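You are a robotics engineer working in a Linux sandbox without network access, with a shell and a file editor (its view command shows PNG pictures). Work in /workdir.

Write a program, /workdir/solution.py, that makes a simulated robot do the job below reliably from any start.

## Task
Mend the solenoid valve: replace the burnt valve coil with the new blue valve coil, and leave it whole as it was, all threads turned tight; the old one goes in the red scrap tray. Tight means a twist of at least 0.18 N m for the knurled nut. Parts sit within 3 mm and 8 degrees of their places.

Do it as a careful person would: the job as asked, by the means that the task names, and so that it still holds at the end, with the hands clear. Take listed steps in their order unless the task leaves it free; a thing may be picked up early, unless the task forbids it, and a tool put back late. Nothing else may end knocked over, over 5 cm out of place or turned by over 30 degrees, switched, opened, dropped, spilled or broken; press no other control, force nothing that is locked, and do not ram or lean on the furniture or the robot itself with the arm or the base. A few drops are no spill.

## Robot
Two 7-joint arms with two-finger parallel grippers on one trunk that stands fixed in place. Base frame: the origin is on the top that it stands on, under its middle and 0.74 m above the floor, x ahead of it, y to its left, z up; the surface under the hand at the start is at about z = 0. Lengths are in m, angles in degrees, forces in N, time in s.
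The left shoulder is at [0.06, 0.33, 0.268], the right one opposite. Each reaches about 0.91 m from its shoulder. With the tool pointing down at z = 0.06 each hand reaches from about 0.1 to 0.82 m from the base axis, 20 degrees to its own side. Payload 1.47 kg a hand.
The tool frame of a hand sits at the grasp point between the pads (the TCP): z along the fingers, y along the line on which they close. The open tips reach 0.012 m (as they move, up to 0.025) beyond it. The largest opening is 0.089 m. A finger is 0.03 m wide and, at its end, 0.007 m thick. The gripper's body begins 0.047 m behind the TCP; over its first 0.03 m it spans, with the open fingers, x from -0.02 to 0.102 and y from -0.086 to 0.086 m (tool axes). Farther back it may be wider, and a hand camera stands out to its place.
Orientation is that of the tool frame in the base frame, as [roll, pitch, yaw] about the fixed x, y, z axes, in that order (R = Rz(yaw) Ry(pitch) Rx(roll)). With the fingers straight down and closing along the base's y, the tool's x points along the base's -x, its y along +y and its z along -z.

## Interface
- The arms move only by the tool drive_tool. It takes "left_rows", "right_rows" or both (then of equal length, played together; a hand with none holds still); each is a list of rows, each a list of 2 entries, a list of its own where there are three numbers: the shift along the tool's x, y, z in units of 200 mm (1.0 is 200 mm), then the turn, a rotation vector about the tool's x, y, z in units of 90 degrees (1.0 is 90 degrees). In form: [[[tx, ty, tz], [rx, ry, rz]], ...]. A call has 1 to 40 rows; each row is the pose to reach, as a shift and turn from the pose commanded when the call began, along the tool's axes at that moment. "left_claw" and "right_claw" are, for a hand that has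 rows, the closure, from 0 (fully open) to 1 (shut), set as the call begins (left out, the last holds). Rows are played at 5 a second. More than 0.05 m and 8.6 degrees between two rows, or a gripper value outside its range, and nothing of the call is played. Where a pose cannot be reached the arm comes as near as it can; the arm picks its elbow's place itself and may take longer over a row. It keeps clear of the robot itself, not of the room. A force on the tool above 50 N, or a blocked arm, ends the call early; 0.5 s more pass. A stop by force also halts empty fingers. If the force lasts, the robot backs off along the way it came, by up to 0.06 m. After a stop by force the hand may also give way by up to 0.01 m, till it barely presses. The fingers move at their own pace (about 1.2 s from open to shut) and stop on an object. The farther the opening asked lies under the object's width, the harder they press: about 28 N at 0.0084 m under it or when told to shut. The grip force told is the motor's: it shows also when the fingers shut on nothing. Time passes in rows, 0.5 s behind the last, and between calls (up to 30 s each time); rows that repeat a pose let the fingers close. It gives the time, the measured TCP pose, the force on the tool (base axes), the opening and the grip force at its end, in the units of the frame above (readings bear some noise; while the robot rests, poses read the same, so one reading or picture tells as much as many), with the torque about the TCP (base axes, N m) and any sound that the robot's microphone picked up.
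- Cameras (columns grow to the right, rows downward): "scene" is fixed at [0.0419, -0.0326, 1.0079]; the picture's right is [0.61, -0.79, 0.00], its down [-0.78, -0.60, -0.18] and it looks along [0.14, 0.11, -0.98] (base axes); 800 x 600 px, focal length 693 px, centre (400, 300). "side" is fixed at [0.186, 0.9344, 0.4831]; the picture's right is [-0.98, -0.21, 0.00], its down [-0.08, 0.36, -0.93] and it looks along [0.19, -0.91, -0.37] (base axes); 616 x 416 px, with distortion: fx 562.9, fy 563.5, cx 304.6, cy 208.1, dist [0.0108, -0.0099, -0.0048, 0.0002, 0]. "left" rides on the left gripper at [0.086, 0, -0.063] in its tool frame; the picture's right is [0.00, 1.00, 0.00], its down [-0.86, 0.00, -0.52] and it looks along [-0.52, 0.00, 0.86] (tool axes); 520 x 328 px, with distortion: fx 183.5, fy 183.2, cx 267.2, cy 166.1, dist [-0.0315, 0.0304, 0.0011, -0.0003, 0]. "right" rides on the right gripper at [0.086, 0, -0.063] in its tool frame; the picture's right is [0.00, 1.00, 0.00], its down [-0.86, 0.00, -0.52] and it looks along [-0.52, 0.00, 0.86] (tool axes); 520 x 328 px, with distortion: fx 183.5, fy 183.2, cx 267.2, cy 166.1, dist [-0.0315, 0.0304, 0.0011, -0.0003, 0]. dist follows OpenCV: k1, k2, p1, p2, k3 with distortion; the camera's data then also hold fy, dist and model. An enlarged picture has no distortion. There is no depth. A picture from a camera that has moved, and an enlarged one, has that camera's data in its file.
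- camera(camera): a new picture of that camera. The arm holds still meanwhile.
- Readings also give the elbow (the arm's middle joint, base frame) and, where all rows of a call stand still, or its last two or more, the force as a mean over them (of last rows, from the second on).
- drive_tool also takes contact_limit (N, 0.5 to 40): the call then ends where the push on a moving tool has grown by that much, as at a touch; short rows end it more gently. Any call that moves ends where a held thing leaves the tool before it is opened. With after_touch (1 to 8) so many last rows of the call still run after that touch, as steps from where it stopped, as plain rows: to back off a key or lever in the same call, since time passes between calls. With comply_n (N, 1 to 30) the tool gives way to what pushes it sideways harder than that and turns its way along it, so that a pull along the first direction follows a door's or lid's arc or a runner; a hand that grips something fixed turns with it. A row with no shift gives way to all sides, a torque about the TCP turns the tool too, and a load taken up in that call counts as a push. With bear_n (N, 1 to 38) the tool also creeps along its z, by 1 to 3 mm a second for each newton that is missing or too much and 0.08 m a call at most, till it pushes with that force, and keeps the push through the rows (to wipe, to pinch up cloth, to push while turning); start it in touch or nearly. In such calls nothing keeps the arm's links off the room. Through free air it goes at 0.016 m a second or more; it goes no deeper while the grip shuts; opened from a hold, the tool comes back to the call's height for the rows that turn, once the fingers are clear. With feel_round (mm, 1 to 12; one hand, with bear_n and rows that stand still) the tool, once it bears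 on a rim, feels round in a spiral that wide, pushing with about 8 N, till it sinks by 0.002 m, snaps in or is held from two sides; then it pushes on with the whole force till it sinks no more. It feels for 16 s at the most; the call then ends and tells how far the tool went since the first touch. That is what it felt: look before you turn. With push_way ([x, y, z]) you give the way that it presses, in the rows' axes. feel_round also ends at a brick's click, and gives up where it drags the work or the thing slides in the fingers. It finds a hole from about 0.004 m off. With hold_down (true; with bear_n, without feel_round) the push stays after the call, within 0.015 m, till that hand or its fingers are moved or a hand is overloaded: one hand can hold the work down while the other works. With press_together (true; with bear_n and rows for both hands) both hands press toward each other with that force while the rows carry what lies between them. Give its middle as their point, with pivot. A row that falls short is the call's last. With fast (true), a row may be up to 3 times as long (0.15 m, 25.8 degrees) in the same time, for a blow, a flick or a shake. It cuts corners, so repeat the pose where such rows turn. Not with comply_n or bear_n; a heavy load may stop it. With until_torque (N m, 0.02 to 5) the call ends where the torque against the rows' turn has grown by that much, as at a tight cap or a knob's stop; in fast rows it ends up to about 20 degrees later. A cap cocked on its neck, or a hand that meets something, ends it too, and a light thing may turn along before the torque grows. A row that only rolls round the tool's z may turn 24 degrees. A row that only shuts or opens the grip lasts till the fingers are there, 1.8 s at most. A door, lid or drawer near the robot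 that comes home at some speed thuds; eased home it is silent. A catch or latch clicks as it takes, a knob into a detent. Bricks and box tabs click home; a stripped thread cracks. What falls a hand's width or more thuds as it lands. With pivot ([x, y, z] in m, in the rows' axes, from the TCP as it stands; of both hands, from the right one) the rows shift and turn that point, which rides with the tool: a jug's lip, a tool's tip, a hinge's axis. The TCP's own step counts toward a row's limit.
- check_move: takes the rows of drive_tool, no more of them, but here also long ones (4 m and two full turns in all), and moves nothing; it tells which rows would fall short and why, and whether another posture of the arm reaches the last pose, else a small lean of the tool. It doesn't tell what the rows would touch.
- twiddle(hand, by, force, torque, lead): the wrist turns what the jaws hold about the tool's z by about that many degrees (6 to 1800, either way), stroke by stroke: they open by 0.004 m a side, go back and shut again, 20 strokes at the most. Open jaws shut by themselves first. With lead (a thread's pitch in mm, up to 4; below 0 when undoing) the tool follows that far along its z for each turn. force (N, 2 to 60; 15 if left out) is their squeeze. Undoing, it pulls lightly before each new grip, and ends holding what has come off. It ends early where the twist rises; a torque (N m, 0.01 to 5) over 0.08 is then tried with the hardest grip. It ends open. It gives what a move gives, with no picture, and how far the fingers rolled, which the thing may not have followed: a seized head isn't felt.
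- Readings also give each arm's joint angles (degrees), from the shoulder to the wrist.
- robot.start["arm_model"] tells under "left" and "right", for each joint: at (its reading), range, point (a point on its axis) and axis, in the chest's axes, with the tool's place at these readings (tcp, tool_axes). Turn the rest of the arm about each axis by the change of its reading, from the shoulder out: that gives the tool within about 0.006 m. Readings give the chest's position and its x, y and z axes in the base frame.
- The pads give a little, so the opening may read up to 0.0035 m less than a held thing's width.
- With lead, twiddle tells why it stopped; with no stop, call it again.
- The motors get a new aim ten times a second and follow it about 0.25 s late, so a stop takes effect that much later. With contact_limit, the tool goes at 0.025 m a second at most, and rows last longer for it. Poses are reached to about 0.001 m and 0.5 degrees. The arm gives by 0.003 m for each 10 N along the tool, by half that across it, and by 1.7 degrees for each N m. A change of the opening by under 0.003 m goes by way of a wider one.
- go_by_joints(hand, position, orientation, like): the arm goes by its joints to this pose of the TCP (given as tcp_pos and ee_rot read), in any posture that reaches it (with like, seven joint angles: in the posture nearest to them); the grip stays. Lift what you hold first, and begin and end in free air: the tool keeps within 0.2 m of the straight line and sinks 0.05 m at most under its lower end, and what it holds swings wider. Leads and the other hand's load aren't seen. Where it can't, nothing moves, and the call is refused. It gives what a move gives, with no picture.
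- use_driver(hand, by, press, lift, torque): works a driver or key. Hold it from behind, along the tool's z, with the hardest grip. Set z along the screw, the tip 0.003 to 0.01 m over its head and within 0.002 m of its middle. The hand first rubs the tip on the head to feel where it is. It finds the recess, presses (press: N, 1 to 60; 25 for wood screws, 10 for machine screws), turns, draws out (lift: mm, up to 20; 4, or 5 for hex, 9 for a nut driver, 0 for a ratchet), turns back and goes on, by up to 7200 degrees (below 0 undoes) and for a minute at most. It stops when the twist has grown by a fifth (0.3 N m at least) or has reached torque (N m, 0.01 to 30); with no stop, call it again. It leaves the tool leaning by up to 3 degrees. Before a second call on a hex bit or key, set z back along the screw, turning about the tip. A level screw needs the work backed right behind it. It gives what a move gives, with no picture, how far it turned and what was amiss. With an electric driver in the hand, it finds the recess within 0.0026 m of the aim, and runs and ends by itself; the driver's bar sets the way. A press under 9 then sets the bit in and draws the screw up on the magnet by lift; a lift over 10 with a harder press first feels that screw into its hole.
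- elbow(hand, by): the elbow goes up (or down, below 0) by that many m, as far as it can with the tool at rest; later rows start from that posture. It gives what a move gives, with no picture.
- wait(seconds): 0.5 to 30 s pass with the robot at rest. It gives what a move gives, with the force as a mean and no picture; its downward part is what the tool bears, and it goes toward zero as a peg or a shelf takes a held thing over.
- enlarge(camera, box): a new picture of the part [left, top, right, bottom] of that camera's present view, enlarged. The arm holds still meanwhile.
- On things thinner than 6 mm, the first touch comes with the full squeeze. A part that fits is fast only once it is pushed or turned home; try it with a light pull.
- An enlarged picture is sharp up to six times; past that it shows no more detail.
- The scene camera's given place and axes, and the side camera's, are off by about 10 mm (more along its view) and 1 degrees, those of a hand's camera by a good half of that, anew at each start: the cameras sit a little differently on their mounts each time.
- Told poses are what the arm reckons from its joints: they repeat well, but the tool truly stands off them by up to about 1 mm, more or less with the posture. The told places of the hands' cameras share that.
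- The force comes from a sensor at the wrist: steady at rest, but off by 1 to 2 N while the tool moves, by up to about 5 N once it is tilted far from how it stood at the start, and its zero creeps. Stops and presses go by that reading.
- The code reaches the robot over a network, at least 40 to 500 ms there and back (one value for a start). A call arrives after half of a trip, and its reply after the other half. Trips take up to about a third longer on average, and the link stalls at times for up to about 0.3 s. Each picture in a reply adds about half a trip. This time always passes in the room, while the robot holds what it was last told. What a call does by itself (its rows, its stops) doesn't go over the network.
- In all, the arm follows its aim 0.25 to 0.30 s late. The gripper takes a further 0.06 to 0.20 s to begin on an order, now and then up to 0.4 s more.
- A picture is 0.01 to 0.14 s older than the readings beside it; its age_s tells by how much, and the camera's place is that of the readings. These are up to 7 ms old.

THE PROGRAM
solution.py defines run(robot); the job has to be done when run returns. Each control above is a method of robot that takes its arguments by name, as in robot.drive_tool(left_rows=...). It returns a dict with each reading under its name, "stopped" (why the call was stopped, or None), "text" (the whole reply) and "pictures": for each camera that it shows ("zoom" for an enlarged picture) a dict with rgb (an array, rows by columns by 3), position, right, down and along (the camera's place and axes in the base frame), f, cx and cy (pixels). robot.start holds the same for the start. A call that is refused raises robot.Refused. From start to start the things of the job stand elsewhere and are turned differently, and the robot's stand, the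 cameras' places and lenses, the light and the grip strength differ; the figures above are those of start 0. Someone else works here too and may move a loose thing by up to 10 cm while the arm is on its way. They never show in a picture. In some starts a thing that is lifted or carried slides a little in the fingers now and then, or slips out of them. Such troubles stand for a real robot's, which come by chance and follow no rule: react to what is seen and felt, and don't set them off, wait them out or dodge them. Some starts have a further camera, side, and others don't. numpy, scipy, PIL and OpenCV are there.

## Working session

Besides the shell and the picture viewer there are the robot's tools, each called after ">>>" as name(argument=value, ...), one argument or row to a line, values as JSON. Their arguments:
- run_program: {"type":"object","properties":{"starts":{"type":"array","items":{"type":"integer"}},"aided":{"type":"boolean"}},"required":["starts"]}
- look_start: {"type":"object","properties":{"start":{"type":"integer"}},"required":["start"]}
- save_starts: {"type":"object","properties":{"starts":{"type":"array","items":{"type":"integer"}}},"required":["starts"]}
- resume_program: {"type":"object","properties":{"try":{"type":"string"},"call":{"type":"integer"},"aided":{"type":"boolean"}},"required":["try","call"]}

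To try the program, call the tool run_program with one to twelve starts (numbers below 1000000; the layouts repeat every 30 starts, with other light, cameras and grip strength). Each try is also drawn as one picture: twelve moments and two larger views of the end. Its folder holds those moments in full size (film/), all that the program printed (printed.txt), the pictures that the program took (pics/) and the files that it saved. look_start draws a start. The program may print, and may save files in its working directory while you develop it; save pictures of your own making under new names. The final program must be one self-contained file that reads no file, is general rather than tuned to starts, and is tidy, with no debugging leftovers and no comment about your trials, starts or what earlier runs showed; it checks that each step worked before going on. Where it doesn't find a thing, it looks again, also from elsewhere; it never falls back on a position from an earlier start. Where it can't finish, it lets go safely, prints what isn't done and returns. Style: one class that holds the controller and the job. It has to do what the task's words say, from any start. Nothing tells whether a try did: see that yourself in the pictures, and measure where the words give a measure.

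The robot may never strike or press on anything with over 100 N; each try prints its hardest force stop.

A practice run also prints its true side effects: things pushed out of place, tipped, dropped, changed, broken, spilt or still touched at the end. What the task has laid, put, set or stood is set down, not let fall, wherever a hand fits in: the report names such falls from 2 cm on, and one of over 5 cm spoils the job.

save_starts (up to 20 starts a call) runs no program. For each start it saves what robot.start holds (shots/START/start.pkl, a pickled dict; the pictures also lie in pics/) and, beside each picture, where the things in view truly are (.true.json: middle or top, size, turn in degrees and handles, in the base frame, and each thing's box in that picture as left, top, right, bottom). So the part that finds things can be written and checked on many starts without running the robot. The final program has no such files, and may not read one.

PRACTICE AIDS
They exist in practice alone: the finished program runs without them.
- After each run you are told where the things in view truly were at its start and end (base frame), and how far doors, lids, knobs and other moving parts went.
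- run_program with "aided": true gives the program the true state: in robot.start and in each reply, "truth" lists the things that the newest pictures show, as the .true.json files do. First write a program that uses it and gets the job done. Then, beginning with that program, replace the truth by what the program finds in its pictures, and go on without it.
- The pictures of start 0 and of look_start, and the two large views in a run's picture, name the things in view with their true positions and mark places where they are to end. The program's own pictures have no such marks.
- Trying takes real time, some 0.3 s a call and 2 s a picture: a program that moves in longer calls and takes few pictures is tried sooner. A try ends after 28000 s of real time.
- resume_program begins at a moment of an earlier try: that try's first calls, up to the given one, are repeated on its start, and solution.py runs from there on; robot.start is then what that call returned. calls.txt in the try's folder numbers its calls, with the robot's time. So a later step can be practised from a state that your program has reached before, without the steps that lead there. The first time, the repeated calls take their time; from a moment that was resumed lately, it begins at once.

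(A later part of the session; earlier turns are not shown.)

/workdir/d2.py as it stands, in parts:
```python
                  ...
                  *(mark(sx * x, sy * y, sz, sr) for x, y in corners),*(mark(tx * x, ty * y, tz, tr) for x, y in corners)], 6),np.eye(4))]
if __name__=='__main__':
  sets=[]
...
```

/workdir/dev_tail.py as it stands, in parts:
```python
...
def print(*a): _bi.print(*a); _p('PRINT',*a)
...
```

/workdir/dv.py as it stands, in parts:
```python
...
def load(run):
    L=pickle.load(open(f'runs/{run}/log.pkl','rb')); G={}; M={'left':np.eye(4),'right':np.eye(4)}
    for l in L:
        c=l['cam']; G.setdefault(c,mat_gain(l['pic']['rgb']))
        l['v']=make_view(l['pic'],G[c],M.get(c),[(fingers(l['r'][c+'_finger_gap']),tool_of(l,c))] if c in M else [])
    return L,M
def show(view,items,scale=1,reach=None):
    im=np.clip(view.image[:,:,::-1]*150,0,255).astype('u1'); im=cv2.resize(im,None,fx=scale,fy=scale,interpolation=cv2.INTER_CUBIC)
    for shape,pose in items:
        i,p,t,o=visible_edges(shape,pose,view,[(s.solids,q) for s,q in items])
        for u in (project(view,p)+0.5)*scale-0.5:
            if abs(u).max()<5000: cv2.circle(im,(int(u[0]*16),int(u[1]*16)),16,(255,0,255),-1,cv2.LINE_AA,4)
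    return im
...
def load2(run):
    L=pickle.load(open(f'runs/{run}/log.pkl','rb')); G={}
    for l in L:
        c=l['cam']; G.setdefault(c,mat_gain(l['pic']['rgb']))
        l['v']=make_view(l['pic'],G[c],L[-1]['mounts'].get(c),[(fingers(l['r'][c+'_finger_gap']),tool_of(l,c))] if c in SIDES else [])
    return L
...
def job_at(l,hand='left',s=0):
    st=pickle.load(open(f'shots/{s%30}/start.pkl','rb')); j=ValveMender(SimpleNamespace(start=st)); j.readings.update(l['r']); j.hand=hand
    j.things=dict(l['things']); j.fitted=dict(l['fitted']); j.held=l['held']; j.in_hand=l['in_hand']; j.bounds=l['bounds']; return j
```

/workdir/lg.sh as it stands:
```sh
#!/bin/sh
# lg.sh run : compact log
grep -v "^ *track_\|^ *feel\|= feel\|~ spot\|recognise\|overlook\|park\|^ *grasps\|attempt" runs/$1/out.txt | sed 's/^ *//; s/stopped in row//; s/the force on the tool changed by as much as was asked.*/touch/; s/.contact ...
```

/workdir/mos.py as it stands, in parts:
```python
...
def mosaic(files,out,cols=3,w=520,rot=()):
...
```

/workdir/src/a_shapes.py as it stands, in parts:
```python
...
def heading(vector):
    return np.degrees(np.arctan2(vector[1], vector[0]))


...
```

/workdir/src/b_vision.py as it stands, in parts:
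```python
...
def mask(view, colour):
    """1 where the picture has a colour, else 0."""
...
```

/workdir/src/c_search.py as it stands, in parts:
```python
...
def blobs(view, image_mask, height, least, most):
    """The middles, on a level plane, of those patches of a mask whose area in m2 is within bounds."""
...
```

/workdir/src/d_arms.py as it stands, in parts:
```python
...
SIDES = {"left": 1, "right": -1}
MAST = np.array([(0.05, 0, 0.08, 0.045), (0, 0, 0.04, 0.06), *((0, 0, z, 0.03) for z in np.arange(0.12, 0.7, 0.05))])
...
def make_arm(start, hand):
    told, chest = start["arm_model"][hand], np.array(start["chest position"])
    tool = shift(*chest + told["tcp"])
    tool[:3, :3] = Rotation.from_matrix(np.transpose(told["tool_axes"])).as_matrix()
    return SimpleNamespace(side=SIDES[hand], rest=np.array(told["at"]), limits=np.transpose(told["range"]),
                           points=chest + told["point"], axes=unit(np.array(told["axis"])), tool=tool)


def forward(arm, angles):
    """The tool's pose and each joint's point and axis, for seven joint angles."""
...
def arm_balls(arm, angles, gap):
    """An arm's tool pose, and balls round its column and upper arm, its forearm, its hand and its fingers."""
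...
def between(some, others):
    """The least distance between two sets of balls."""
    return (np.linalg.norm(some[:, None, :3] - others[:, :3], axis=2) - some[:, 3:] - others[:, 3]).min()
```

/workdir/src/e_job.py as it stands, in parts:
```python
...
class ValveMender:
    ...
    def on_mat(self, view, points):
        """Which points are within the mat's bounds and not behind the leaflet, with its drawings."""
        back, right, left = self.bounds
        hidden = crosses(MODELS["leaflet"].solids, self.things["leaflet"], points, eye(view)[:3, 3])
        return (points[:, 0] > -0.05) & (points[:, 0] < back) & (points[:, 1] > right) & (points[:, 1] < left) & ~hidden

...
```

```bash
cd /workdir && ./lg.sh 011_start39 | sed -n '/^scrap_old/,/^fit_new_coil/p' | sed 's/ F \[[^]]*\] Tz [-0-9.]*//' | cut -c1-170 | head -80; ./lg.sh 011_start30 | grep -B6 -A14 "isn't in the" | sed 's/ F \[[^]]*\] Tz [-0-9.]*//' | cut -c1-170
```

```text
scrap_old_coil
choose_hand (0.2443,0.1962,0.14) (0.2304,-0.05703,0.07)
= choose_hand None right
> r {c0.0} t282 <340.2 116.7 84.8 y-60.0 l0.0v> g88.4
> go_by r  t283 <340.5 116.3 169.9 y-60.0 l0.1v> g88.4 q [58, 14, 0, 109, 0, 57, 118]
> go_by r  t287 <243.9 196.5 169.5 y80.2 l0.0v> g88.4 q [69, 20, 2, 101, -1, 59, -9]
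> go_by r  t288 <244.4 196.3 140.2 y80.1 l0.1v> g88.4 q [69, 22, 2, 103, -1, 55, -9]
~ fe valve (<244.4 196.2 -0.5 y-107.1 l0.1>,0.5371) TRUE [244, 196, 49] y-107 t0 #30 #31
~ fe valve (<244.4 196.2 -0.3 y-107.1 l0.1>,0.9733) TRUE [244, 196, 49] y-107 t0
grip old coil <244.2 196.2 68.7 y-107.1 l0.0> .
= grasps (<244.2 196.2 81.7 y-17.1 l0.0v>,<244.2 196.2 81.7 y-17.1 l0.0v>,<244.2 196.2 81.7 y162.9 l0.0v>,..129) 
> go_by r  t292 <243.9 195.8 131.1 y-17.1 l0.1v> g88.4 q [71, 22, -1, 104, 0, 53, 88]
> r {c0.39} t293 <243.8 196.1 131.5 y-17.1 l0.2v> g53.6
~ fe old coil (<244.0 196.4 68.7 y-107.1 l0.0>,0.7794) TRUE [240, 197, 69] y-107 t0 #32
> r {6.0} t296 <244.0 196.4 81.8 y-17.1 l0.2v> g53.6
> r {c1.0} t298 <244.5 196.1 81.6 y-17.1 l0.2v> g40.0
= grip None in_hand <-0.0 0.1 13.1 y90.0 l0.2v> pitch 0.0
lift
> r  t302 <244.3 195.8 135.2 y-17.0 l0.2v> g0.0 STOP  16: the held thing left the tool; the commanded pose is now the measured one
PRINT scrap_old_coil: the old coil isn't in the fingers
> wait r {'seconds': 1.0} t304 <244.4 195.9 135.3 y-17.0 l0.2v> g0.0 q [71, 22, 0, 104, 0, 54, 88]
retreat
> r {c0.53} t306 <244.3 195.8 135.2 y-17.0 l0.2v> g41.6
> r  t307 <244.2 196.0 150.9 y-17.0 l0.1v> g41.6
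scrap_old_coil
choose_hand (0.2443,0.1958,0.14) (0.2304,-0.05703,0.07)
= choose_hand None right
find old coil
> r {c0.0} t309 <244.1 195.9 150.4 y-17.0 l0.2v> g88.9
inspect old coil [244.3 195.8  19. ]
> go_by r  t312 <251.0 235.3 108.8 y80.0 l0.1v> g88.9 q [70, 31, 1, 94, -1, 55, -8]
> go_by r  t316 <251.2 156.3 109.2 y-80.0 l0.1v> g88.9 q [70, 18, -2, 114, 1, 47, 148] #33
> go_by r  t318 <250.9 155.7 170.4 y-79.9 l0.1v> g88.9 q [70, 13, -2, 111, 0, 56, 148] #34
REFUSED go_by_joints it found no way there; nothing moved {'hand': 'right', 'position': [0.20429999999999998, 0.1958, 0.17], 'orientation': [180.0, 0.0, 180.0], 'like': [
> go_by r  t319 <250.8 155.6 249.3 y-80.0 l0.1v> g88.9 q [70, 9, -1, 102, 0, 68, 148]
> go_by r  t325 <204.2 196.2 250.1 y-179.9 l0.2v> g88.9 q [69, 14, 7, 96, -2, 70, -104]
REFUSED go_by_joints it found no way there; nothing moved {'hand': 'right', 'position': [0.20429999999999998, 0.1958, 0.109], 'orientation': [180.0, 0.0, 180.0], 'like': 
> go_by r  t327 <204.7 195.9 360.1 y-179.9 l0.2v> g88.9 q [72, 15, 3, 77, -1, 88, -105]
> go_by r  t328 <204.7 196.0 359.9 y180.0 l0.2v> g88.9 q [72, 15, 3, 77, -1, 89, -105]
> go_by r  t330 <204.3 195.2 108.7 y179.8 l0.4v> g88.9 q [71, 22, 4, 108, -2, 50, -104]
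~ fit_part old coil (<241.8 197.7 43.7 y-16.9 l82.6>,0.5285) TRUE [240, 198, 69] y-110 t0 #35
= inspect <241.8 197.7 43.7 y-16.9 l82.6> 
grip old coil <241.8 197.7 43.7 y-16.9 l82.6> .
= grasps () 
PRINT scrap_old_coil: the old coil can't be reached
> wait r {'seconds': 1.0} t333 <204.1 195.4 109.2 y179.8 l0.3v> g88.9 q [71, 22, 4, 108, -2, 50, -104]
retreat
> r  t335 <203.9 195.9 141.4 y179.8 l0.3v> g88.9
PRINT scrap_old_coil: a move fell short: out of reach
scrap_old_coil
choose_hand (0.2418,0.1977,0.14) (0.2304,-0.05703,0.07)
= choose_hand None right
find old coil
inspect old coil [241.8 197.7  43.7]
> go_by r  t338 <249.0 237.2 134.2 y79.9 l0.2v> g88.9 q [71, 30, 1, 92, -1, 58, -8]
> go_by r  t343 <248.5 157.8 133.9 y-79.8 l0.1v> g88.9 q [70, 16, -1, 113, 0, 51, 149] #36
> go_by r  t349 <201.8 197.9 133.5 y180.0 l0.2v> g88.9 q [71, 20, 4, 107, -2, 53, -104] #37
~ fit_part old coil (<243.0 197.0 69.5 y62.2 l2.0v>,0.5583) TRUE [240, 198, 69] y-110 t0 #38
= inspect <243.0 197.0 69.5 y62.2 l2.0v> 
grip old coil <243.0 197.0 69.5 y62.2 l2.0v> .
= grasps (<250.9 189.9 76.9 y136.6 l55.0v>,<252.5 192.2 77.0 y151.8 l55.0v>,<250.4 193.3 79.5 y151.9 l40.0v>,..108) 
REFUSED go_by_joints it found no way there; nothing moved {'hand': 'right', 'position': [0.2018, 0.1979, 0.17], 'orientation': [180.0, 0.200000000000013, 180.0], 'like': 
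REFUSED go_by_joints it found no way there; nothing moved {'hand': 'right', 'position': [0.2018, 0.1979, 0.25], 'orientation': [180.0, 0.200000000000013, 180.0], 'like': 
> go_by r  t354 <202.0 197.1 359.7 y179.9 l0.2v> g88.9 q [73, 15, 2, 76, -1, 89, -104]
> go_by r  t356 <281.6 162.1 359.7 y136.7 l54.8v> g88.9 q [49, 8, -5, 100, 56, 83, -105]
> go_by r  t358 <281.2 162.4 105.6 y136.4 l55.2v> g88.9 q [45, 27, 2, 113, 65, 64, -133]
> r {c0.39} t359 <281.2 162.4 105.7 y136.3 l55.1v> g53.6
~ fe old coil (<244.1 195.6 69.5 y62.2 l2.0v>,0.5056) TRUE [240, 198, 69] y-110 t0 #39
> r {6.0} t362 <252.2 188.6 76.8 y136.5 l54.9v> g53.6
> r {c1.0} t364 <252.5 188.5 77.0 y137.0 l54.9v> g39.5
= grip None in_hand <0.2 -0.3 13.0 y75.0 l53.4> pitch -126.6
lift
> r  t368 <251.7 188.5 137.9 y136.9 l54.9v> g39.5
set_down ([230.4 -57.    4. ]) -10
> go_by r  t370 <251.9 189.0 170.1 y136.8 l54.8v> g39.5 q [49, 20, 3, 113, 64, 64, -124]
> go_by r  t373 <231.9 -55.7 170.2 y60.1 l9.9v> g39.5 q [56, -16, 2, 142, 0, 64, -2]
> go_by r  t374 <231.5 -55.9 84.3 y60.2 l9.9v> g39.5 q [55, -6, 3, 149, 0, 47, -2]
= set_down <231.7 -55.4 44.1 y60.0 l10.0v> 
~ fe tray (<225.0 -53.0 0.0 y-163.1 l0.0>,0.9643) TRUE [225, -53, 15] y-73 t0 #40
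lower <231.7 -55.4 44.1 y60.0 l10.0v>
= grip None in_hand <-0.5 0.6 13.3 y-90.1 l0.1v> pitch 0.0
lift
> l  t356 <340.8 175.9 63.1 y47.9 l0.3v> g39.9
slide_on 0.069 0.0006
hold_over_stem
> go_by l  t358 <341.1 176.0 170.2 y47.9 l0.3v> g0.0 q [28, -26, 1, 152, 0, 54, 77] STOP stopped: the held thing left the tool; the commanded pose is now the measured one
PRINT fit_new_coil: the new coil isn't in the fingers
> wait l {'seconds': 1.0} t360 <341.1 176.0 170.2 y47.9 l0.3v> g0.0 q [28, -26, 1, 152, 0, 54, 77]
retreat
> l {c0.53} t362 <341.1 176.0 170.1 y47.9 l0.3v> g42.3
fit_new_coil
fetch new coil
choose_hand (0.3411,0.176,0.08) (0.1848,0.07692,0.14)
= choose_hand None left
find new coil
> l {c0.0} t363 <341.1 176.0 170.1 y47.9 l0.3v> g88.7
inspect new coil [341.1 176.   19. ]
> go_by l  t366 <378.9 162.4 108.8 y-20.1 l0.3v> g88.7 q [28, -10, 0, 149, 0, 41, 8]
> go_by l  t370 <301.7 175.7 109.4 y-179.9 l0.3v> g88.7 q [34, -25, -1, 163, -1, 43, -146] #42
> go_by l  t376 <348.3 215.7 108.8 y80.2 l0.1v> g88.7 q [22, -20, 0, 158, 0, 41, 102] #43
~ fit_part new coil (<387.9 123.9 62.1 y89.8 l42.5>,0.3786) TRUE [392, 76, 19] y-92 t180 #44
```

```bash
cd /workdir && cat > t5.py <<'E'
from dv import *
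import re,sys
st=pickle.load(open('shots/0/start.pkl','rb')); A={h:make_arm(st,h) for h in SIDES}
def data(pat):
    D=[]
    for f in sorted(glob.glob(pat)):
        q={}; g={'left':.089,'right':.089}
        for l in open(f):
            m=re.search(r'> (\w+) ([lr]) .* g([\d.]+)(?: q (\[.*?\]))?',l)
            if m:
                h={'l':'left','r':'right'}[m[2]]; g[h]=float(m[3])/1000
                if m[4]:
                    q[h]=np.array(eval(m[4]),float)
                    if m[1]=='go_by' and len(q)==2: D.append((f.split('/')[1],h,q[h],dict(q),g[h],True))
            elif 'REFUSED go_by' in l and len(q)==2:
                k=eval(l[l.index('{'):]); D.append((f.split('/')[1],k['hand'],np.array(k['like']),dict(q),g[k['hand']],False))
    return D
if __name__=='__main__':
  print(A['left'].axes[1],A['right'].axes[1],A['left'].rest,A['left'].limits)
  R=[];seen=set()
  for f,h,qq,q,g,ok in data('runs/01[01]_*/out.txt'):
    o='left' if h=='right' else 'right'; own=arm_balls(A[h],qq,g); oth=arm_balls(A[o],q[o],.089)
    def hs(h,q,s):
        _,p,a=forward(A[h],q); return np.array([[*(p[0]+s*0.075*a[1]),0.06]])
    hf=np.vstack([own.hand,own.fingers])
    d=np.array([between(hf,own.upper),between(hf,hs(h,qq,1)),between(hf,hs(h,qq,-1)),between(np.vstack([hf,own.fore]),MAST),between(np.vstack([hf,own.fore]),np.vstack([oth.upper,oth.fore,oth.hand])),between(hf,hs(o,q[o],1)),between(hf,hs(o,q[o],-1))])*1000
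    k=(f,ok,tuple((d/4).round()))
    if k in seen: continue
    seen.add(k); R.append((ok,f,h,d,own.tool))
  for ok,f,h,d,T in R:
    if not ok: print(f[-2:],h[0],d.round().astype(int),(T[:3,3]*1000).round(),round(heading(T[:3,0])))
  print('ok',np.sort([r[3] for r in R if r[0]],axis=0)[:4].round())
E
python3 t5.py
```

```text
[-0.84  0.54  0.  ] [-0.6  0.8  0. ] [-57.17 -16.06  35.19 123.19   9.74  70.34 153.68] [[-175. -116. -175.   -3. -175.  -95. -175.]
 [ 175.  118.  175.  181.  175.  178.  175.]]
30 l [222 232 276 131 256 213 350] [342. 161. 100.] 90
30 l [138 176 144 197 413 436 583] [343. 195. 170.] -90
31 r [308 566 575  45 -57 127  57] [301. 334. 170.] -160
31 r [319 539 549  50 -44 156  72] [308. 323. 170.] -140
31 r [306 589 578  51 -45 171 125] [313. 331. 170.] 22
31 r [306 589 578  50 -46 171 125] [312. 331. 170.] 22
31 r [306 576 568  51 -45 175 124] [312. 331. 170.] 7
31 r [306 576 568  50 -46 174 123] [312. 331. 170.] 7
31 r [309 589 578  50 -45 171 125] [313. 330. 170.] 22
31 r [219 254 251  24 162 260 113] [153.  33. 150.] 173
39 r [338 409 403  36  39 137  -8] [204. 196. 170.] 180
39 r [334 418 412  34  53 149  18] [204. 196. 109.] 180
39 r [338 410 404  34  36 134 -11] [202. 198. 170.] 180
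39 r [341 409 404  36  40 137  -3] [202. 198. 250.] 180
39 r [317 583 569  14  -9  85  54] [230. 360. 110.] -60
39 r [318 531 528  17   0  84  23] [212. 379.  90.] 96
39 r [319 532 529  17   0  80  25] [212. 379. 100.] 96
39 r [324 542 540  19  -6  50  28] [212. 379. 170.] 96
39 r [203 258 228 -41  39 139 -11] [119. 168. 170.] 90
39 r [232 277 266   5  54 155  11] [119. 168. 250.] 90
39 r [264 278 312 203 365 461 319] [383. -51. 170.] 120
39 r [337 429 426  47  44 138   8] [240. 197. 154.] 165
39 r [338 429 426  47  38 134   0] [242. 198. 170.] 163
39 r [341 428 425  47  40 135   3] [242. 198. 250.] 163
39 r [338 429 431  47  35 126   7] [241. 198. 154.] 150
39 r [338 427 429  47  30 123  -1] [241. 198. 170.] 150
39 r [339 415 414  50  37 133  -2] [239. 198. 170.] 163
56 l [337 392 410  23  39  -7 138] [ 175. -196.  150.] 60
56 l [338 391 408  24  40  -6 138] [ 175. -196.  170.] 60
56 l [337 428 432  22  20 -18 117] [ 175. -197.  150.] -60
56 l [338 429 433  24  15 -23 111] [ 175. -197.  170.] -60
56 l [341 437 441  23  12 -27 110] [ 175. -197.  250.] -60
56 l [337 406 400  22   0 -29  95] [ 175. -197.  150.] -150
56 l [338 404 398  24  -8 -46  90] [ 175. -197.  170.] -150
56 l [341 404 397  23  -2 -33  94] [ 175. -197.  250.] -150
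56 l [337 412 399  22  16 -16 109] [ 175. -197.  150.] 150
56 l [338 410 397  24  11 -15 103] [ 175. -197.  170.] 150
56 l [341 410 398  23   8 -17 102] [ 175. -197.  250.] 150
56 l [337 400 399  22  15 -20 111] [ 175. -197.  150.] -165
56 l [338 398 397  24   8 -34 106] [ 175. -197.  170.] -165
56 l [341 397 396  23   9 -23 110] [ 175. -197.  250.] -165
56 l [337 432 432  22  28 -17 124] [ 175. -197.  150.] -75
56 l [338 432 434  24  26 -15 120] [ 175. -197.  170.] -75
56 l [341 441 442  23  24 -19 122] [ 175. -197.  250.] -75
56 l [337 430 426  22   6 -12  91] [ 175. -197.  150.] -105
56 l [338 430 426  24  -1 -12  87] [ 175. -197.  170.] -105
56 l [337 403 413  22  25 -14 114] [ 175. -197.  150.] 165
56 l [338 401 411  24  19 -13 108] [ 175. -197.  170.] 165
56 l [337 426 417  22  -5 -17  84] [ 175. -197.  150.] -120
56 l [338 427 415  24 -13 -31  79] [ 175. -197.  170.] -120
56 l [337 418 406  22  -7 -28  86] [ 175. -197.  150.] -135
56 l [338 415 404  24 -16 -45  81] [ 175. -197.  170.] -135
56 l [341 415 403  23  -9 -32  84] [ 175. -197.  250.] -135
56 l [337 432 430  22  23 -15 105] [ 175. -197.  150.] -90
56 l [338 434 430  24  17 -13 101] [ 175. -197.  170.] -90
56 l [341 442 438  23  22  -5 104] [ 175. -197.  250.] -90
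56 l [337 399 404  22  29 -11 124] [ 175. -197.  150.] -180
56 l [338 397 401  24  29 -15 119] [ 175. -197.  170.] -180
56 l [341 396 401  23  26  -7 118] [ 175. -197.  250.] -180
56 l [341 439 429  23   4  -3  90] [ 175. -197.  250.] -105
ok [[  7.  27.  28.   7. -22. -30.  -6.]
 [  9.  33.  31.   8. -21. -28.  -5.]
 [ 13.  36.  50.   9. -13. -28.  -3.]
 [ 14.  57.  55.  10. -12. -15.   4.]]
```

```bash
cd /workdir && sed -i "s/| cut -c1-200/| sed 's\/ F \\\\[[^]]*\\\\] Tz [-0-9.]*\/\/; s\/go_by_joints it found no way there; nothing moved\/\/' | cut -c1-170/" lg.sh && cat lg.sh && ./lg.sh 011_start56 | cut -c1-120 | head -48
```

```text
#!/bin/sh
# lg.sh run : compact log
grep -v "^ *track_\|^ *feel\|= feel\|~ spot\|recognise\|overlook\|park\|^ *grasps\|attempt" runs/$1/out.txt | sed 's/^ *//; s/stopped in row//; s/the force on the tool changed by as much as was asked.*/touch/; s/.contact_limit.: //; s/fit_edges/fe/; s/.[a-z]*_claw.: /c/; s/ ([a-z]* hand)//; s/drive //' | awk '/^pic/{p=p" #"$2; next} {print $0 p; p=""}' | sed 's/ F \[[^]]*\] Tz [-0-9.]*//; s/go_by_joints it found no way there; nothing moved//' | cut -c1-170
mend
survey
> r  t2 <299.5 -475.8 330.1 y180.0 l25.1v> g88.8
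> l  t4 <300.0 -9.5 329.9 y-179.8 l25.1v> g88.8
~ part_places new coil ([310.3 127.5  20. ],[292.4  86.3  20. ]) TRUE [306, 130, 24] y71 t17 #0 #1 #2 #3
= survey None [ 0.75 -0.83  0.51]{'leaflet': '<602.5 -213.2 0.0 y-90.9 l0.0>', 'board': '<346.1 57.1 0.0 y176.1 l0.0>', 
take_nut_off
choose_hand (0.175,-0.1976,0.14)
> go_by r  t13 <279.9 -419.5 360.2 y-0.0 l0.2v> g88.8 q [-22, -46, 0, 133, 0, 93, -22]
calibrate
REFUSED  {'hand': 'left', 'position': [0.17499275048184015, -0.19757108935828596, 0.3], 'orientation': [179.999999999999
REFUSED  {'hand': 'left', 'position': [0.17499275048184015, -0.19757108935828596, 0.3], 'orientation': [179.999999999999
REFUSED  {'hand': 'left', 'position': [0.17499275048184015, -0.19757108935828596, 0.3], 'orientation': [179.999999999999
REFUSED  {'hand': 'left', 'position': [0.17499275048184015, -0.19757108935828596, 0.3], 'orientation': [179.999999999999
> go_by l  t16 <299.7 -9.1 359.9 y-179.8 l25.0v> g88.8 q [24, 2, 20, 93, 17, 103, -134]
> go_by l  t20 <175.2 -197.5 360.0 y-90.0 l19.9v> g88.8 q [66, -3, 10, 105, 6, 59, -17]
> go_by l  t21 <175.0 -197.4 300.4 y-90.0 l19.9v> g88.8 q [66, -2, 10, 114, 7, 49, -18]
seek_valve #4
seek valve
> go_by l  t25 <221.7 -213.5 149.8 y-19.8 l0.1v> g88.8 q [73, 23, 1, 100, 0, 57, 54] #5
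> go_by l  t31 <185.7 -168.0 149.6 y159.9 l0.1v> g88.8 q [75, 13, 1, 114, 0, 53, -124] #6 #7
> go_by l  t36 <204.5 -201.6 150.2 y-100.0 l0.1v> g88.8 q [77, 20, -2, 104, 1, 56, -26] #8 #9
REFUSED  {'hand': 'left', 'position': [0.1750331223588625, -0.19619688481204453, 0.15], 'orientation': [180.0, 0.0, 59.9
REFUSED  {'hand': 'left', 'position': [0.1750331223588625, -0.19619688481204453, 0.15], 'orientation': [180.0, 0.0, 59.9
> go_by l  t39 <204.7 -201.5 169.6 y-100.1 l0.1v> g88.8 q [77, 18, -2, 103, 1, 58, -26]
REFUSED  {'hand': 'left', 'position': [0.1750331223588625, -0.19619688481204453, 0.17], 'orientation': [180.0, 0.0, 59.9
> go_by l  t41 <205.0 -201.3 250.5 y-100.1 l0.1v> g88.8 q [76, 15, -1, 95, 0, 70, -26]
> go_by l  t46 <175.2 -196.5 250.3 y59.8 l0.1v> g88.8 q [80, 12, -2, 98, 0, 70, 137]
REFUSED  {'hand': 'left', 'position': [0.1750331223588625, -0.19619688481204453, 0.15], 'orientation': [180.0, 0.0, 59.9
> go_by l  t48 <175.0 -196.2 359.4 y59.8 l0.1v> g88.8 q [79, 13, -1, 79, 0, 88, 137]
> go_by l  t49 <175.2 -196.4 360.0 y59.7 l0.1v> g88.8 q [79, 13, -1, 79, 0, 88, 137]
REFUSED  {'hand': 'left', 'position': [0.1750331223588625, -0.19619688481204453, 0.15], 'orientation': [180.0, 0.0, 59.9
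> go_by l  t51 <175.3 -196.2 149.8 y79.9 l0.1v> g88.8 q [79, 18, -2, 108, 1, 55, 157]
~ fe valve (<174.6 -197.2 0.0 y150.0 l0.0>,0.5606) TRUE [174, -198, 49] y-30 t0 #12 #13
~ fe valve (<174.6 -197.2 0.0 y-30.0 l0.1>,0.8716) TRUE [174, -198, 49] y-30 t0
= calibrate None mount [ 1.96 -1.1  -2.72] [-0.24 -0.2  -0.05]
= choose_hand None left
turn_nut -720
retreat
REFUSED  {'hand': 'left', 'position': [0.17449037047042393, -0.19721168381333243, 0.14999987730575604], 'orientation': [
REFUSED  {'hand': 'left', 'position': [0.17449037047042393, -0.19721168381333243, 0.14999987730575604], 'orientation': [
> go_by l  t56 <175.3 -196.4 169.9 y79.9 l0.1v> g88.8 q [79, 16, -2, 106, 1, 58, 157]
REFUSED  {'hand': 'left', 'position': [0.17449037047042393, -0.19721168381333243, 0.17], 'orientation': [-179.9999962284
> go_by l  t58 <175.4 -196.5 250.1 y79.9 l0.1v> g88.8 q [78, 12, -1, 98, 0, 70, 157]
REFUSED  {'hand': 'left', 'position': [0.17449037047042393, -0.19721168381333243, 0.25], 'orientation': [-179.9999962284
> go_by l  t60 <175.2 -196.8 359.4 y79.9 l0.1v> g88.8 q [78, 13, 0, 79, 0, 88, 157]
> go_by l  t63 <174.5 -197.2 360.3 y-59.9 l0.1v> g88.8 q [75, 14, 4, 78, -1, 88, 18]
REFUSED  {'hand': 'left', 'position': [0.17449037047042393, -0.19721168381333243, 0.14999987730575604], 'orientation': [
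```

```bash
cd /workdir && ls runs/011_start56 runs/011_start56/film | head -30
```

```text
runs/011_start56:
calls.txt
film
film.png
log.pkl
out.txt
pics
printed.txt
solution.py

runs/011_start56/film:
00_0s.png
01_25s.png
02_51s.png
03_74s.png
04_95s.png
05_120s.png
06_153s.png
07_190s.png
08_235s.png
09_291s.png
10_360s.png
11_433s.png
```

```bash
cd /workdir && python3 - <<'E'
import cv2,mos
mos.mosaic([cv2.imread(f'runs/011_start56/film/{n}') for n in ('01_25s.png','02_51s.png')],'pics/m.png',2,760)
E
```

```text
(no output)
```

View /workdir/pics/m.png

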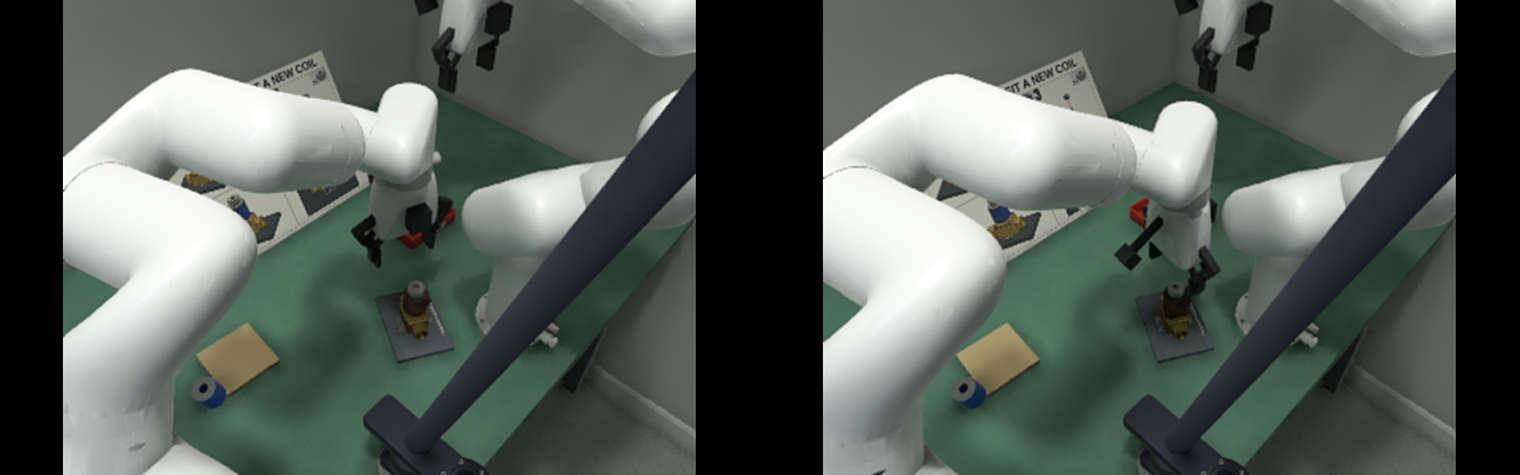

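```bash
cd /workdir && grep -h -B2 -A2 "REFUSED" runs/011_start30/out.txt | grep "go_by" | sed 's/^ *//; s/ F \[[^]]*\] Tz [-0-9.]*//; s/\(\.[0-9]\{2\}\)[0-9]*/\1/g' | cut -c1-220 | head -12; ./lg.sh 011_start39 | grep -v "^> go_by\|REFUSED" | grep -B5 -A22 "nut isn't in the" | cut -c1-140 | head -50; python3 - <<'E'
from dv import *
for r in('011_start30','011_start39','011_start31','010_start27'):
    L=load2(r); print(r,[(i,l['cam'][0]) for i,l in enumerate(L) if 'look_about' in l['tag'] and 'find' in l['tag']])
E
```

```text
> go_by l  t314 <312.8 316.5 100.2 y12.8 l33.5v> g43.5 q [-10, -7, -3, 149, 20, 68, -13]
REFUSED go_by_joints it found no way there; nothing moved {'hand': 'left', 'position': [0.34, 0.16, 0.1], 'orientation': [180.0, -55.0, 90.0], 'like': [52.46, 19.81, 0.0, 123.10, -30.01, 86.22, 158.39]}
> go_by l  t316 <312.5 316.2 169.6 y12.8 l33.5v> g43.5 q [-11, -16, -3, 144, 18, 80, -8]
> go_by l  t320 <342.4 160.4 170.5 y90.0 l55.0v> g43.5 q [49, 12, 5, 121, -30, 96, 154]
> go_by l  t446 <326.2 177.8 170.0 y-88.9 l35.9v> g39.6 q [52, -24, 0, 154, -40, 64, -13]
REFUSED go_by_joints it found no way there; nothing moved {'hand': 'left', 'position': [0.34, 0.19, 0.17], 'orientation': [-180.0, -54.99, -90.0], 'like': [-8.88, -20.24, 0.0, 158.68, 59.57, 69.80, -135.69]}
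> go_by l  t447 <326.2 178.2 250.1 y-88.9 l35.9v> g39.6 q [53, -31, 2, 146, -35, 76, -22]
> go_by l  t450 <343.7 195.1 250.3 y-89.7 l54.8v> g39.6 q [-10, -31, -1, 154, 54, 79, -122]
= grasps (<340.5 117.2 28.4 y98.9 l0.8v>,<340.5 117.2 28.4 y38.9 l0.8v>,<340.5 117.2 28.4 y38.9 l0.8v>,..77) 
> r {c0.53} t804 <339.5 118.0 78.3 y99.0 l0.8v> g41.1
~ fe nut (<340.3 117.2 7.9 y-51.1 l0.8>,1) TRUE [340, 117, 8] y174 t0 #131
> r {6.0} t807 <341.1 117.8 28.8 y99.0 l1.0v> g41.1
> r {c1.0} t808 <340.9 117.8 28.5 y99.0 l1.0v> g0.0
PRINT fit_nut: the nut isn't in the fingers
> wait r {'seconds': 1.0} t810 <340.9 117.7 28.5 y99.0 l1.0v> g0.0 q [57, 28, 2, 115, -3, 37, -39]
retreat
> r {c0.53} t812 <340.9 117.8 28.5 y99.0 l1.0v> g41.6
> r  t817 <340.9 116.9 150.7 y99.0 l1.0v> g41.6
fit_nut
fetch nut
choose_hand (0.3409,0.1178,0.08) (0.2392,0.1972,0.14)
= choose_hand None right
find nut
> r {c0.0} t818 <340.9 116.9 150.3 y99.0 l1.0v> g88.4
inspect nut [340.9 117.8   7.5]
~ fit_part nut (<376.5 195.8 38.9 y27.5 l39.2>,0.8214) TRUE [312, 53, 8] y172 t0 #134
= inspect <376.5 195.8 38.9 y27.5 l39.2> 
grip nut <376.5 195.8 38.9 y27.5 l39.2> .
= grasps (<383.5 195.6 58.2 y177.6 l20.0v>,<369.5 196.2 58.2 y-2.3 l20.0v>,<372.2 187.6 57.2 y18.5 l26.7v>,..23) 
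> r {c0.53} t836 <400.4 195.4 105.4 y177.4 l20.0v> g41.1
~ fe nut (<376.6 194.7 38.9 y27.5 l39.2>,0) TRUE [312, 53, 8] y172 t0 #135
PRINT fit_nut: the nut has been moved
> wait r {'seconds': 1.0} t838 <400.4 195.4 105.4 y177.4 l20.0v> g41.1 q [49, 49, 3, 64, 14, 79, -130]
retreat
> r  t840 <400.3 195.4 149.6 y177.4 l20.0v> g41.1
fit_nut
011_start30 [(45, 'l'), (96, 'l')]
011_start39 [(139, 'r')]
011_start31 [(52, 'r')]
010_start27 [(96, 'l')]
```

```bash
cd /workdir && cat > t6.py <<'E'
from dv import *
ims=[]
for r,i in(('011_start30',96),('011_start39',139),('010_start27',96)):
    L=load2(r); l=L[i]; v=l['v']; j=job_at(l,l['cam'],int(r[-2:])); t=l['T']['knurled nut']['centre']
    p=blobs(v,mask(v,'steel'),0.015,5e-5,4e-3); p=p[j.on_mat(v,p)]
    print(r,t,len(p),(p[:,:2]*1000).round().tolist())
    im=show(v,[]); ims.append(im.copy()); im[mask(v,'steel')>0]=(255,0,255); ims.append(im)
print(L[100]['v'].image.shape)
mos.mosaic(ims[::2]+ims[1::2],'pics/m.png',3,520)
E
python3 t6.py
```

```text
011_start30 [0.259, 0.025, 0.008] 2 [[258.0, 24.0], [604.0, 520.0]]
011_start39 [0.312, 0.053, 0.008] 1 [[312.0, 53.0]]
010_start27 [0.43, 0.417, 0.008] 1 [[429.0, 417.0]]
(327, 520, 3)
```

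View /workdir/pics/m.png

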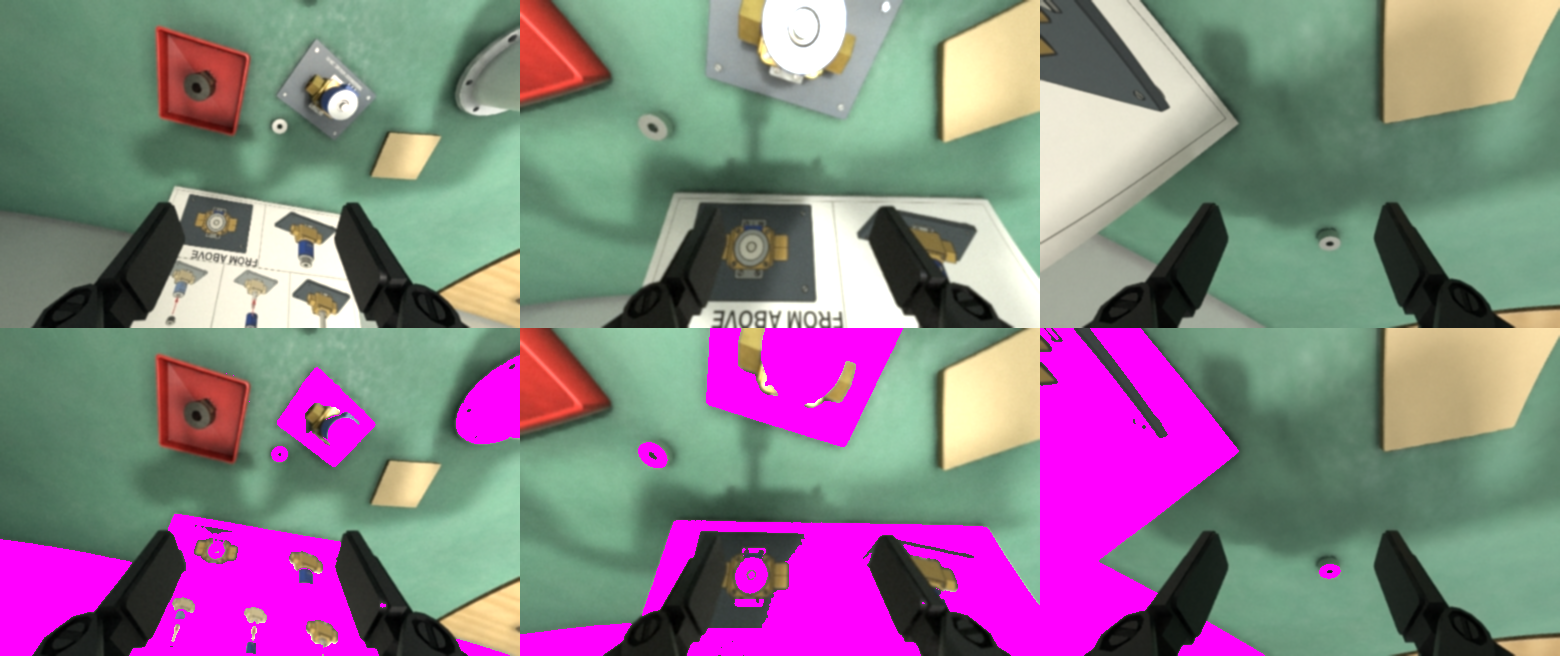

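```bash
cd /workdir && for r in 011_start48 011_start31; do grep -h "> twidd" runs/$r/out.txt | sed 's/^ *//; s/ q \[[^]]*\]//' | tail -4 | cut -c1-420; done; grep -h "STOP" runs/011_start48/out.txt | grep twidd | head -1 | cut -c150-500; ./lg.sh 011_start48 | sed -n '/^slide_on 0.10/,/turn_nut/p'
```

```text
> twidd l {'by': 576, 'lead': 1, 'torque': 0.25} t516 <229.1 134.9 121.1 y154.9 l1.3v> F [-0.1, 1.0, 0.2] Tz 0.01 g41.6 fingers rolled: 576.0 strokes: 4
> twidd l {'by': 720, 'lead': 1.0, 'torque': 0.25} t570 <229.8 134.0 120.8 y-169.7 l0.7v> F [-0.7, 0.7, -0.1] Tz 0.0 g41.6 fingers rolled: 720.0 strokes: 5
> twidd l {'by': 720, 'lead': 1.0, 'torque': 0.25} t625 <229.1 134.1 116.9 y-169.4 l0.6v> F [-0.5, 0.6, -0.3] Tz 0.0 g41.6 fingers rolled: 720.0 strokes: 5
> twidd l {'by': 720, 'lead': 1.0, 'torque': 0.25} t655 <229.0 134.4 115.8 y-121.6 l0.1v> F [-0.3, 0.7, 0.0] Tz 0.0 g41.6 STOP the twist at the wrist rose to the torque asked for fingers rolled: 167.0 strokes: 3
> twidd r {'by': 576, 'lead': 1, 'torque': 0.25} t640 <151.3 33.8 119.4 y76.4 l1.5v> F [-0.8, -0.5, 0.5] Tz 0.04 g41.6 fingers rolled: 576.0 strokes: 5
> twidd r {'by': 720, 'lead': 1.0, 'torque': 0.25} t691 <152.2 32.9 119.1 y-67.4 l0.7v> F [-0.7, -0.5, 0.5] Tz 0.04 g42.0 fingers rolled: 720.0 strokes: 5
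> twidd r {'by': 720, 'lead': 1.0, 'torque': 0.25} t745 <152.1 33.5 116.0 y-67.3 l0.3v> F [-0.9, -0.5, 0.5] Tz 0.03 g41.6 fingers rolled: 720.0 strokes: 5
> twidd r {'by': 720, 'lead': 1.0, 'torque': 0.25} t781 <152.3 34.0 115.8 y59.8 l0.1v> F [-0.9, -0.8, 0.4] Tz 0.03 g41.6 STOP the twist at the wrist rose to the torque asked for fingers rolled: 159.0 strokes: 4
STOP it has come off its thread and is still held fingers rolled: -270.0 strokes: 2
slide_on 0.1015 0.0008
hold_over_stem
> go_by l  t470 <319.8 274.6 170.0 y-42.8 l0.6v> g27.6 q [11, -39, 1, 160, 1, 58, -32]
> go_by l  t474 <228.3 133.8 169.9 y10.8 l0.4v> g27.6 q [47, -41, 2, 162, 2, 59, 59]
> go_by l  t475 <228.6 133.6 144.4 y10.8 l0.4v> g27.6 q [47, -38, 2, 164, 2, 54, 58]
~ refine_part nut (<227.4 133.7 123.5 y75.2 l0.2>,1) TRUE [229, 134, 124] y177 t1 #65
= track_held None in_hand <-1.1 -0.4 20.9 y-64.4 l0.6v> pitch -0.3
~ fe valve (<228.1 134.1 0.0 y-79.1 l0.2>,0.5346) TRUE [229, 135, 49] y-79 t0 #66 #67
~ fe valve (<228.0 134.2 -0.4 y-79.2 l0.2>,0.9545) TRUE [229, 135, 49] y-79 t0
> l  t478 <229.0 134.5 129.6 y10.7 l0.4v> g27.6
~ refine_part nut (<227.9 135.0 108.3 y74.0 l0.8>,1) TRUE [229, 135, 109] y177 t1 #68
= track_held None in_hand <-0.9 -0.8 21.3 y-63.4 l1.1v> pitch -0.1
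~ fe valve (<228.3 134.3 -0.4 y-79.1 l0.2>,0.5278) TRUE [229, 135, 49] y-79 t0 #69 #70
~ fe valve (<228.4 134.3 -0.4 y-79.1 l0.2>,0.9538) TRUE [229, 135, 49] y-79 t0
= hold_over_stem 153.2 
> l  t481 <228.9 134.7 129.5 y10.7 l1.1v> g27.6
> l {3.0} t483 <228.9 134.5 122.7 y10.8 l1.1v> g27.6 STOP  6: touch
> l {3.0} t484 <229.1 134.4 122.7 y10.8 l1.0v> g27.6 STOP  3: touch
= slide_on 153.2 
> twidd l {'by': 576, 'lead': 1, 'torque': 0.25} t516 <229.1 134.9 121.1 y154.9 l1.3v> g41.6 q [73, -40, -28, 167, -22, 50, -140] fingers rolled: 576.0 strokes: 4
turn_nut 720
```

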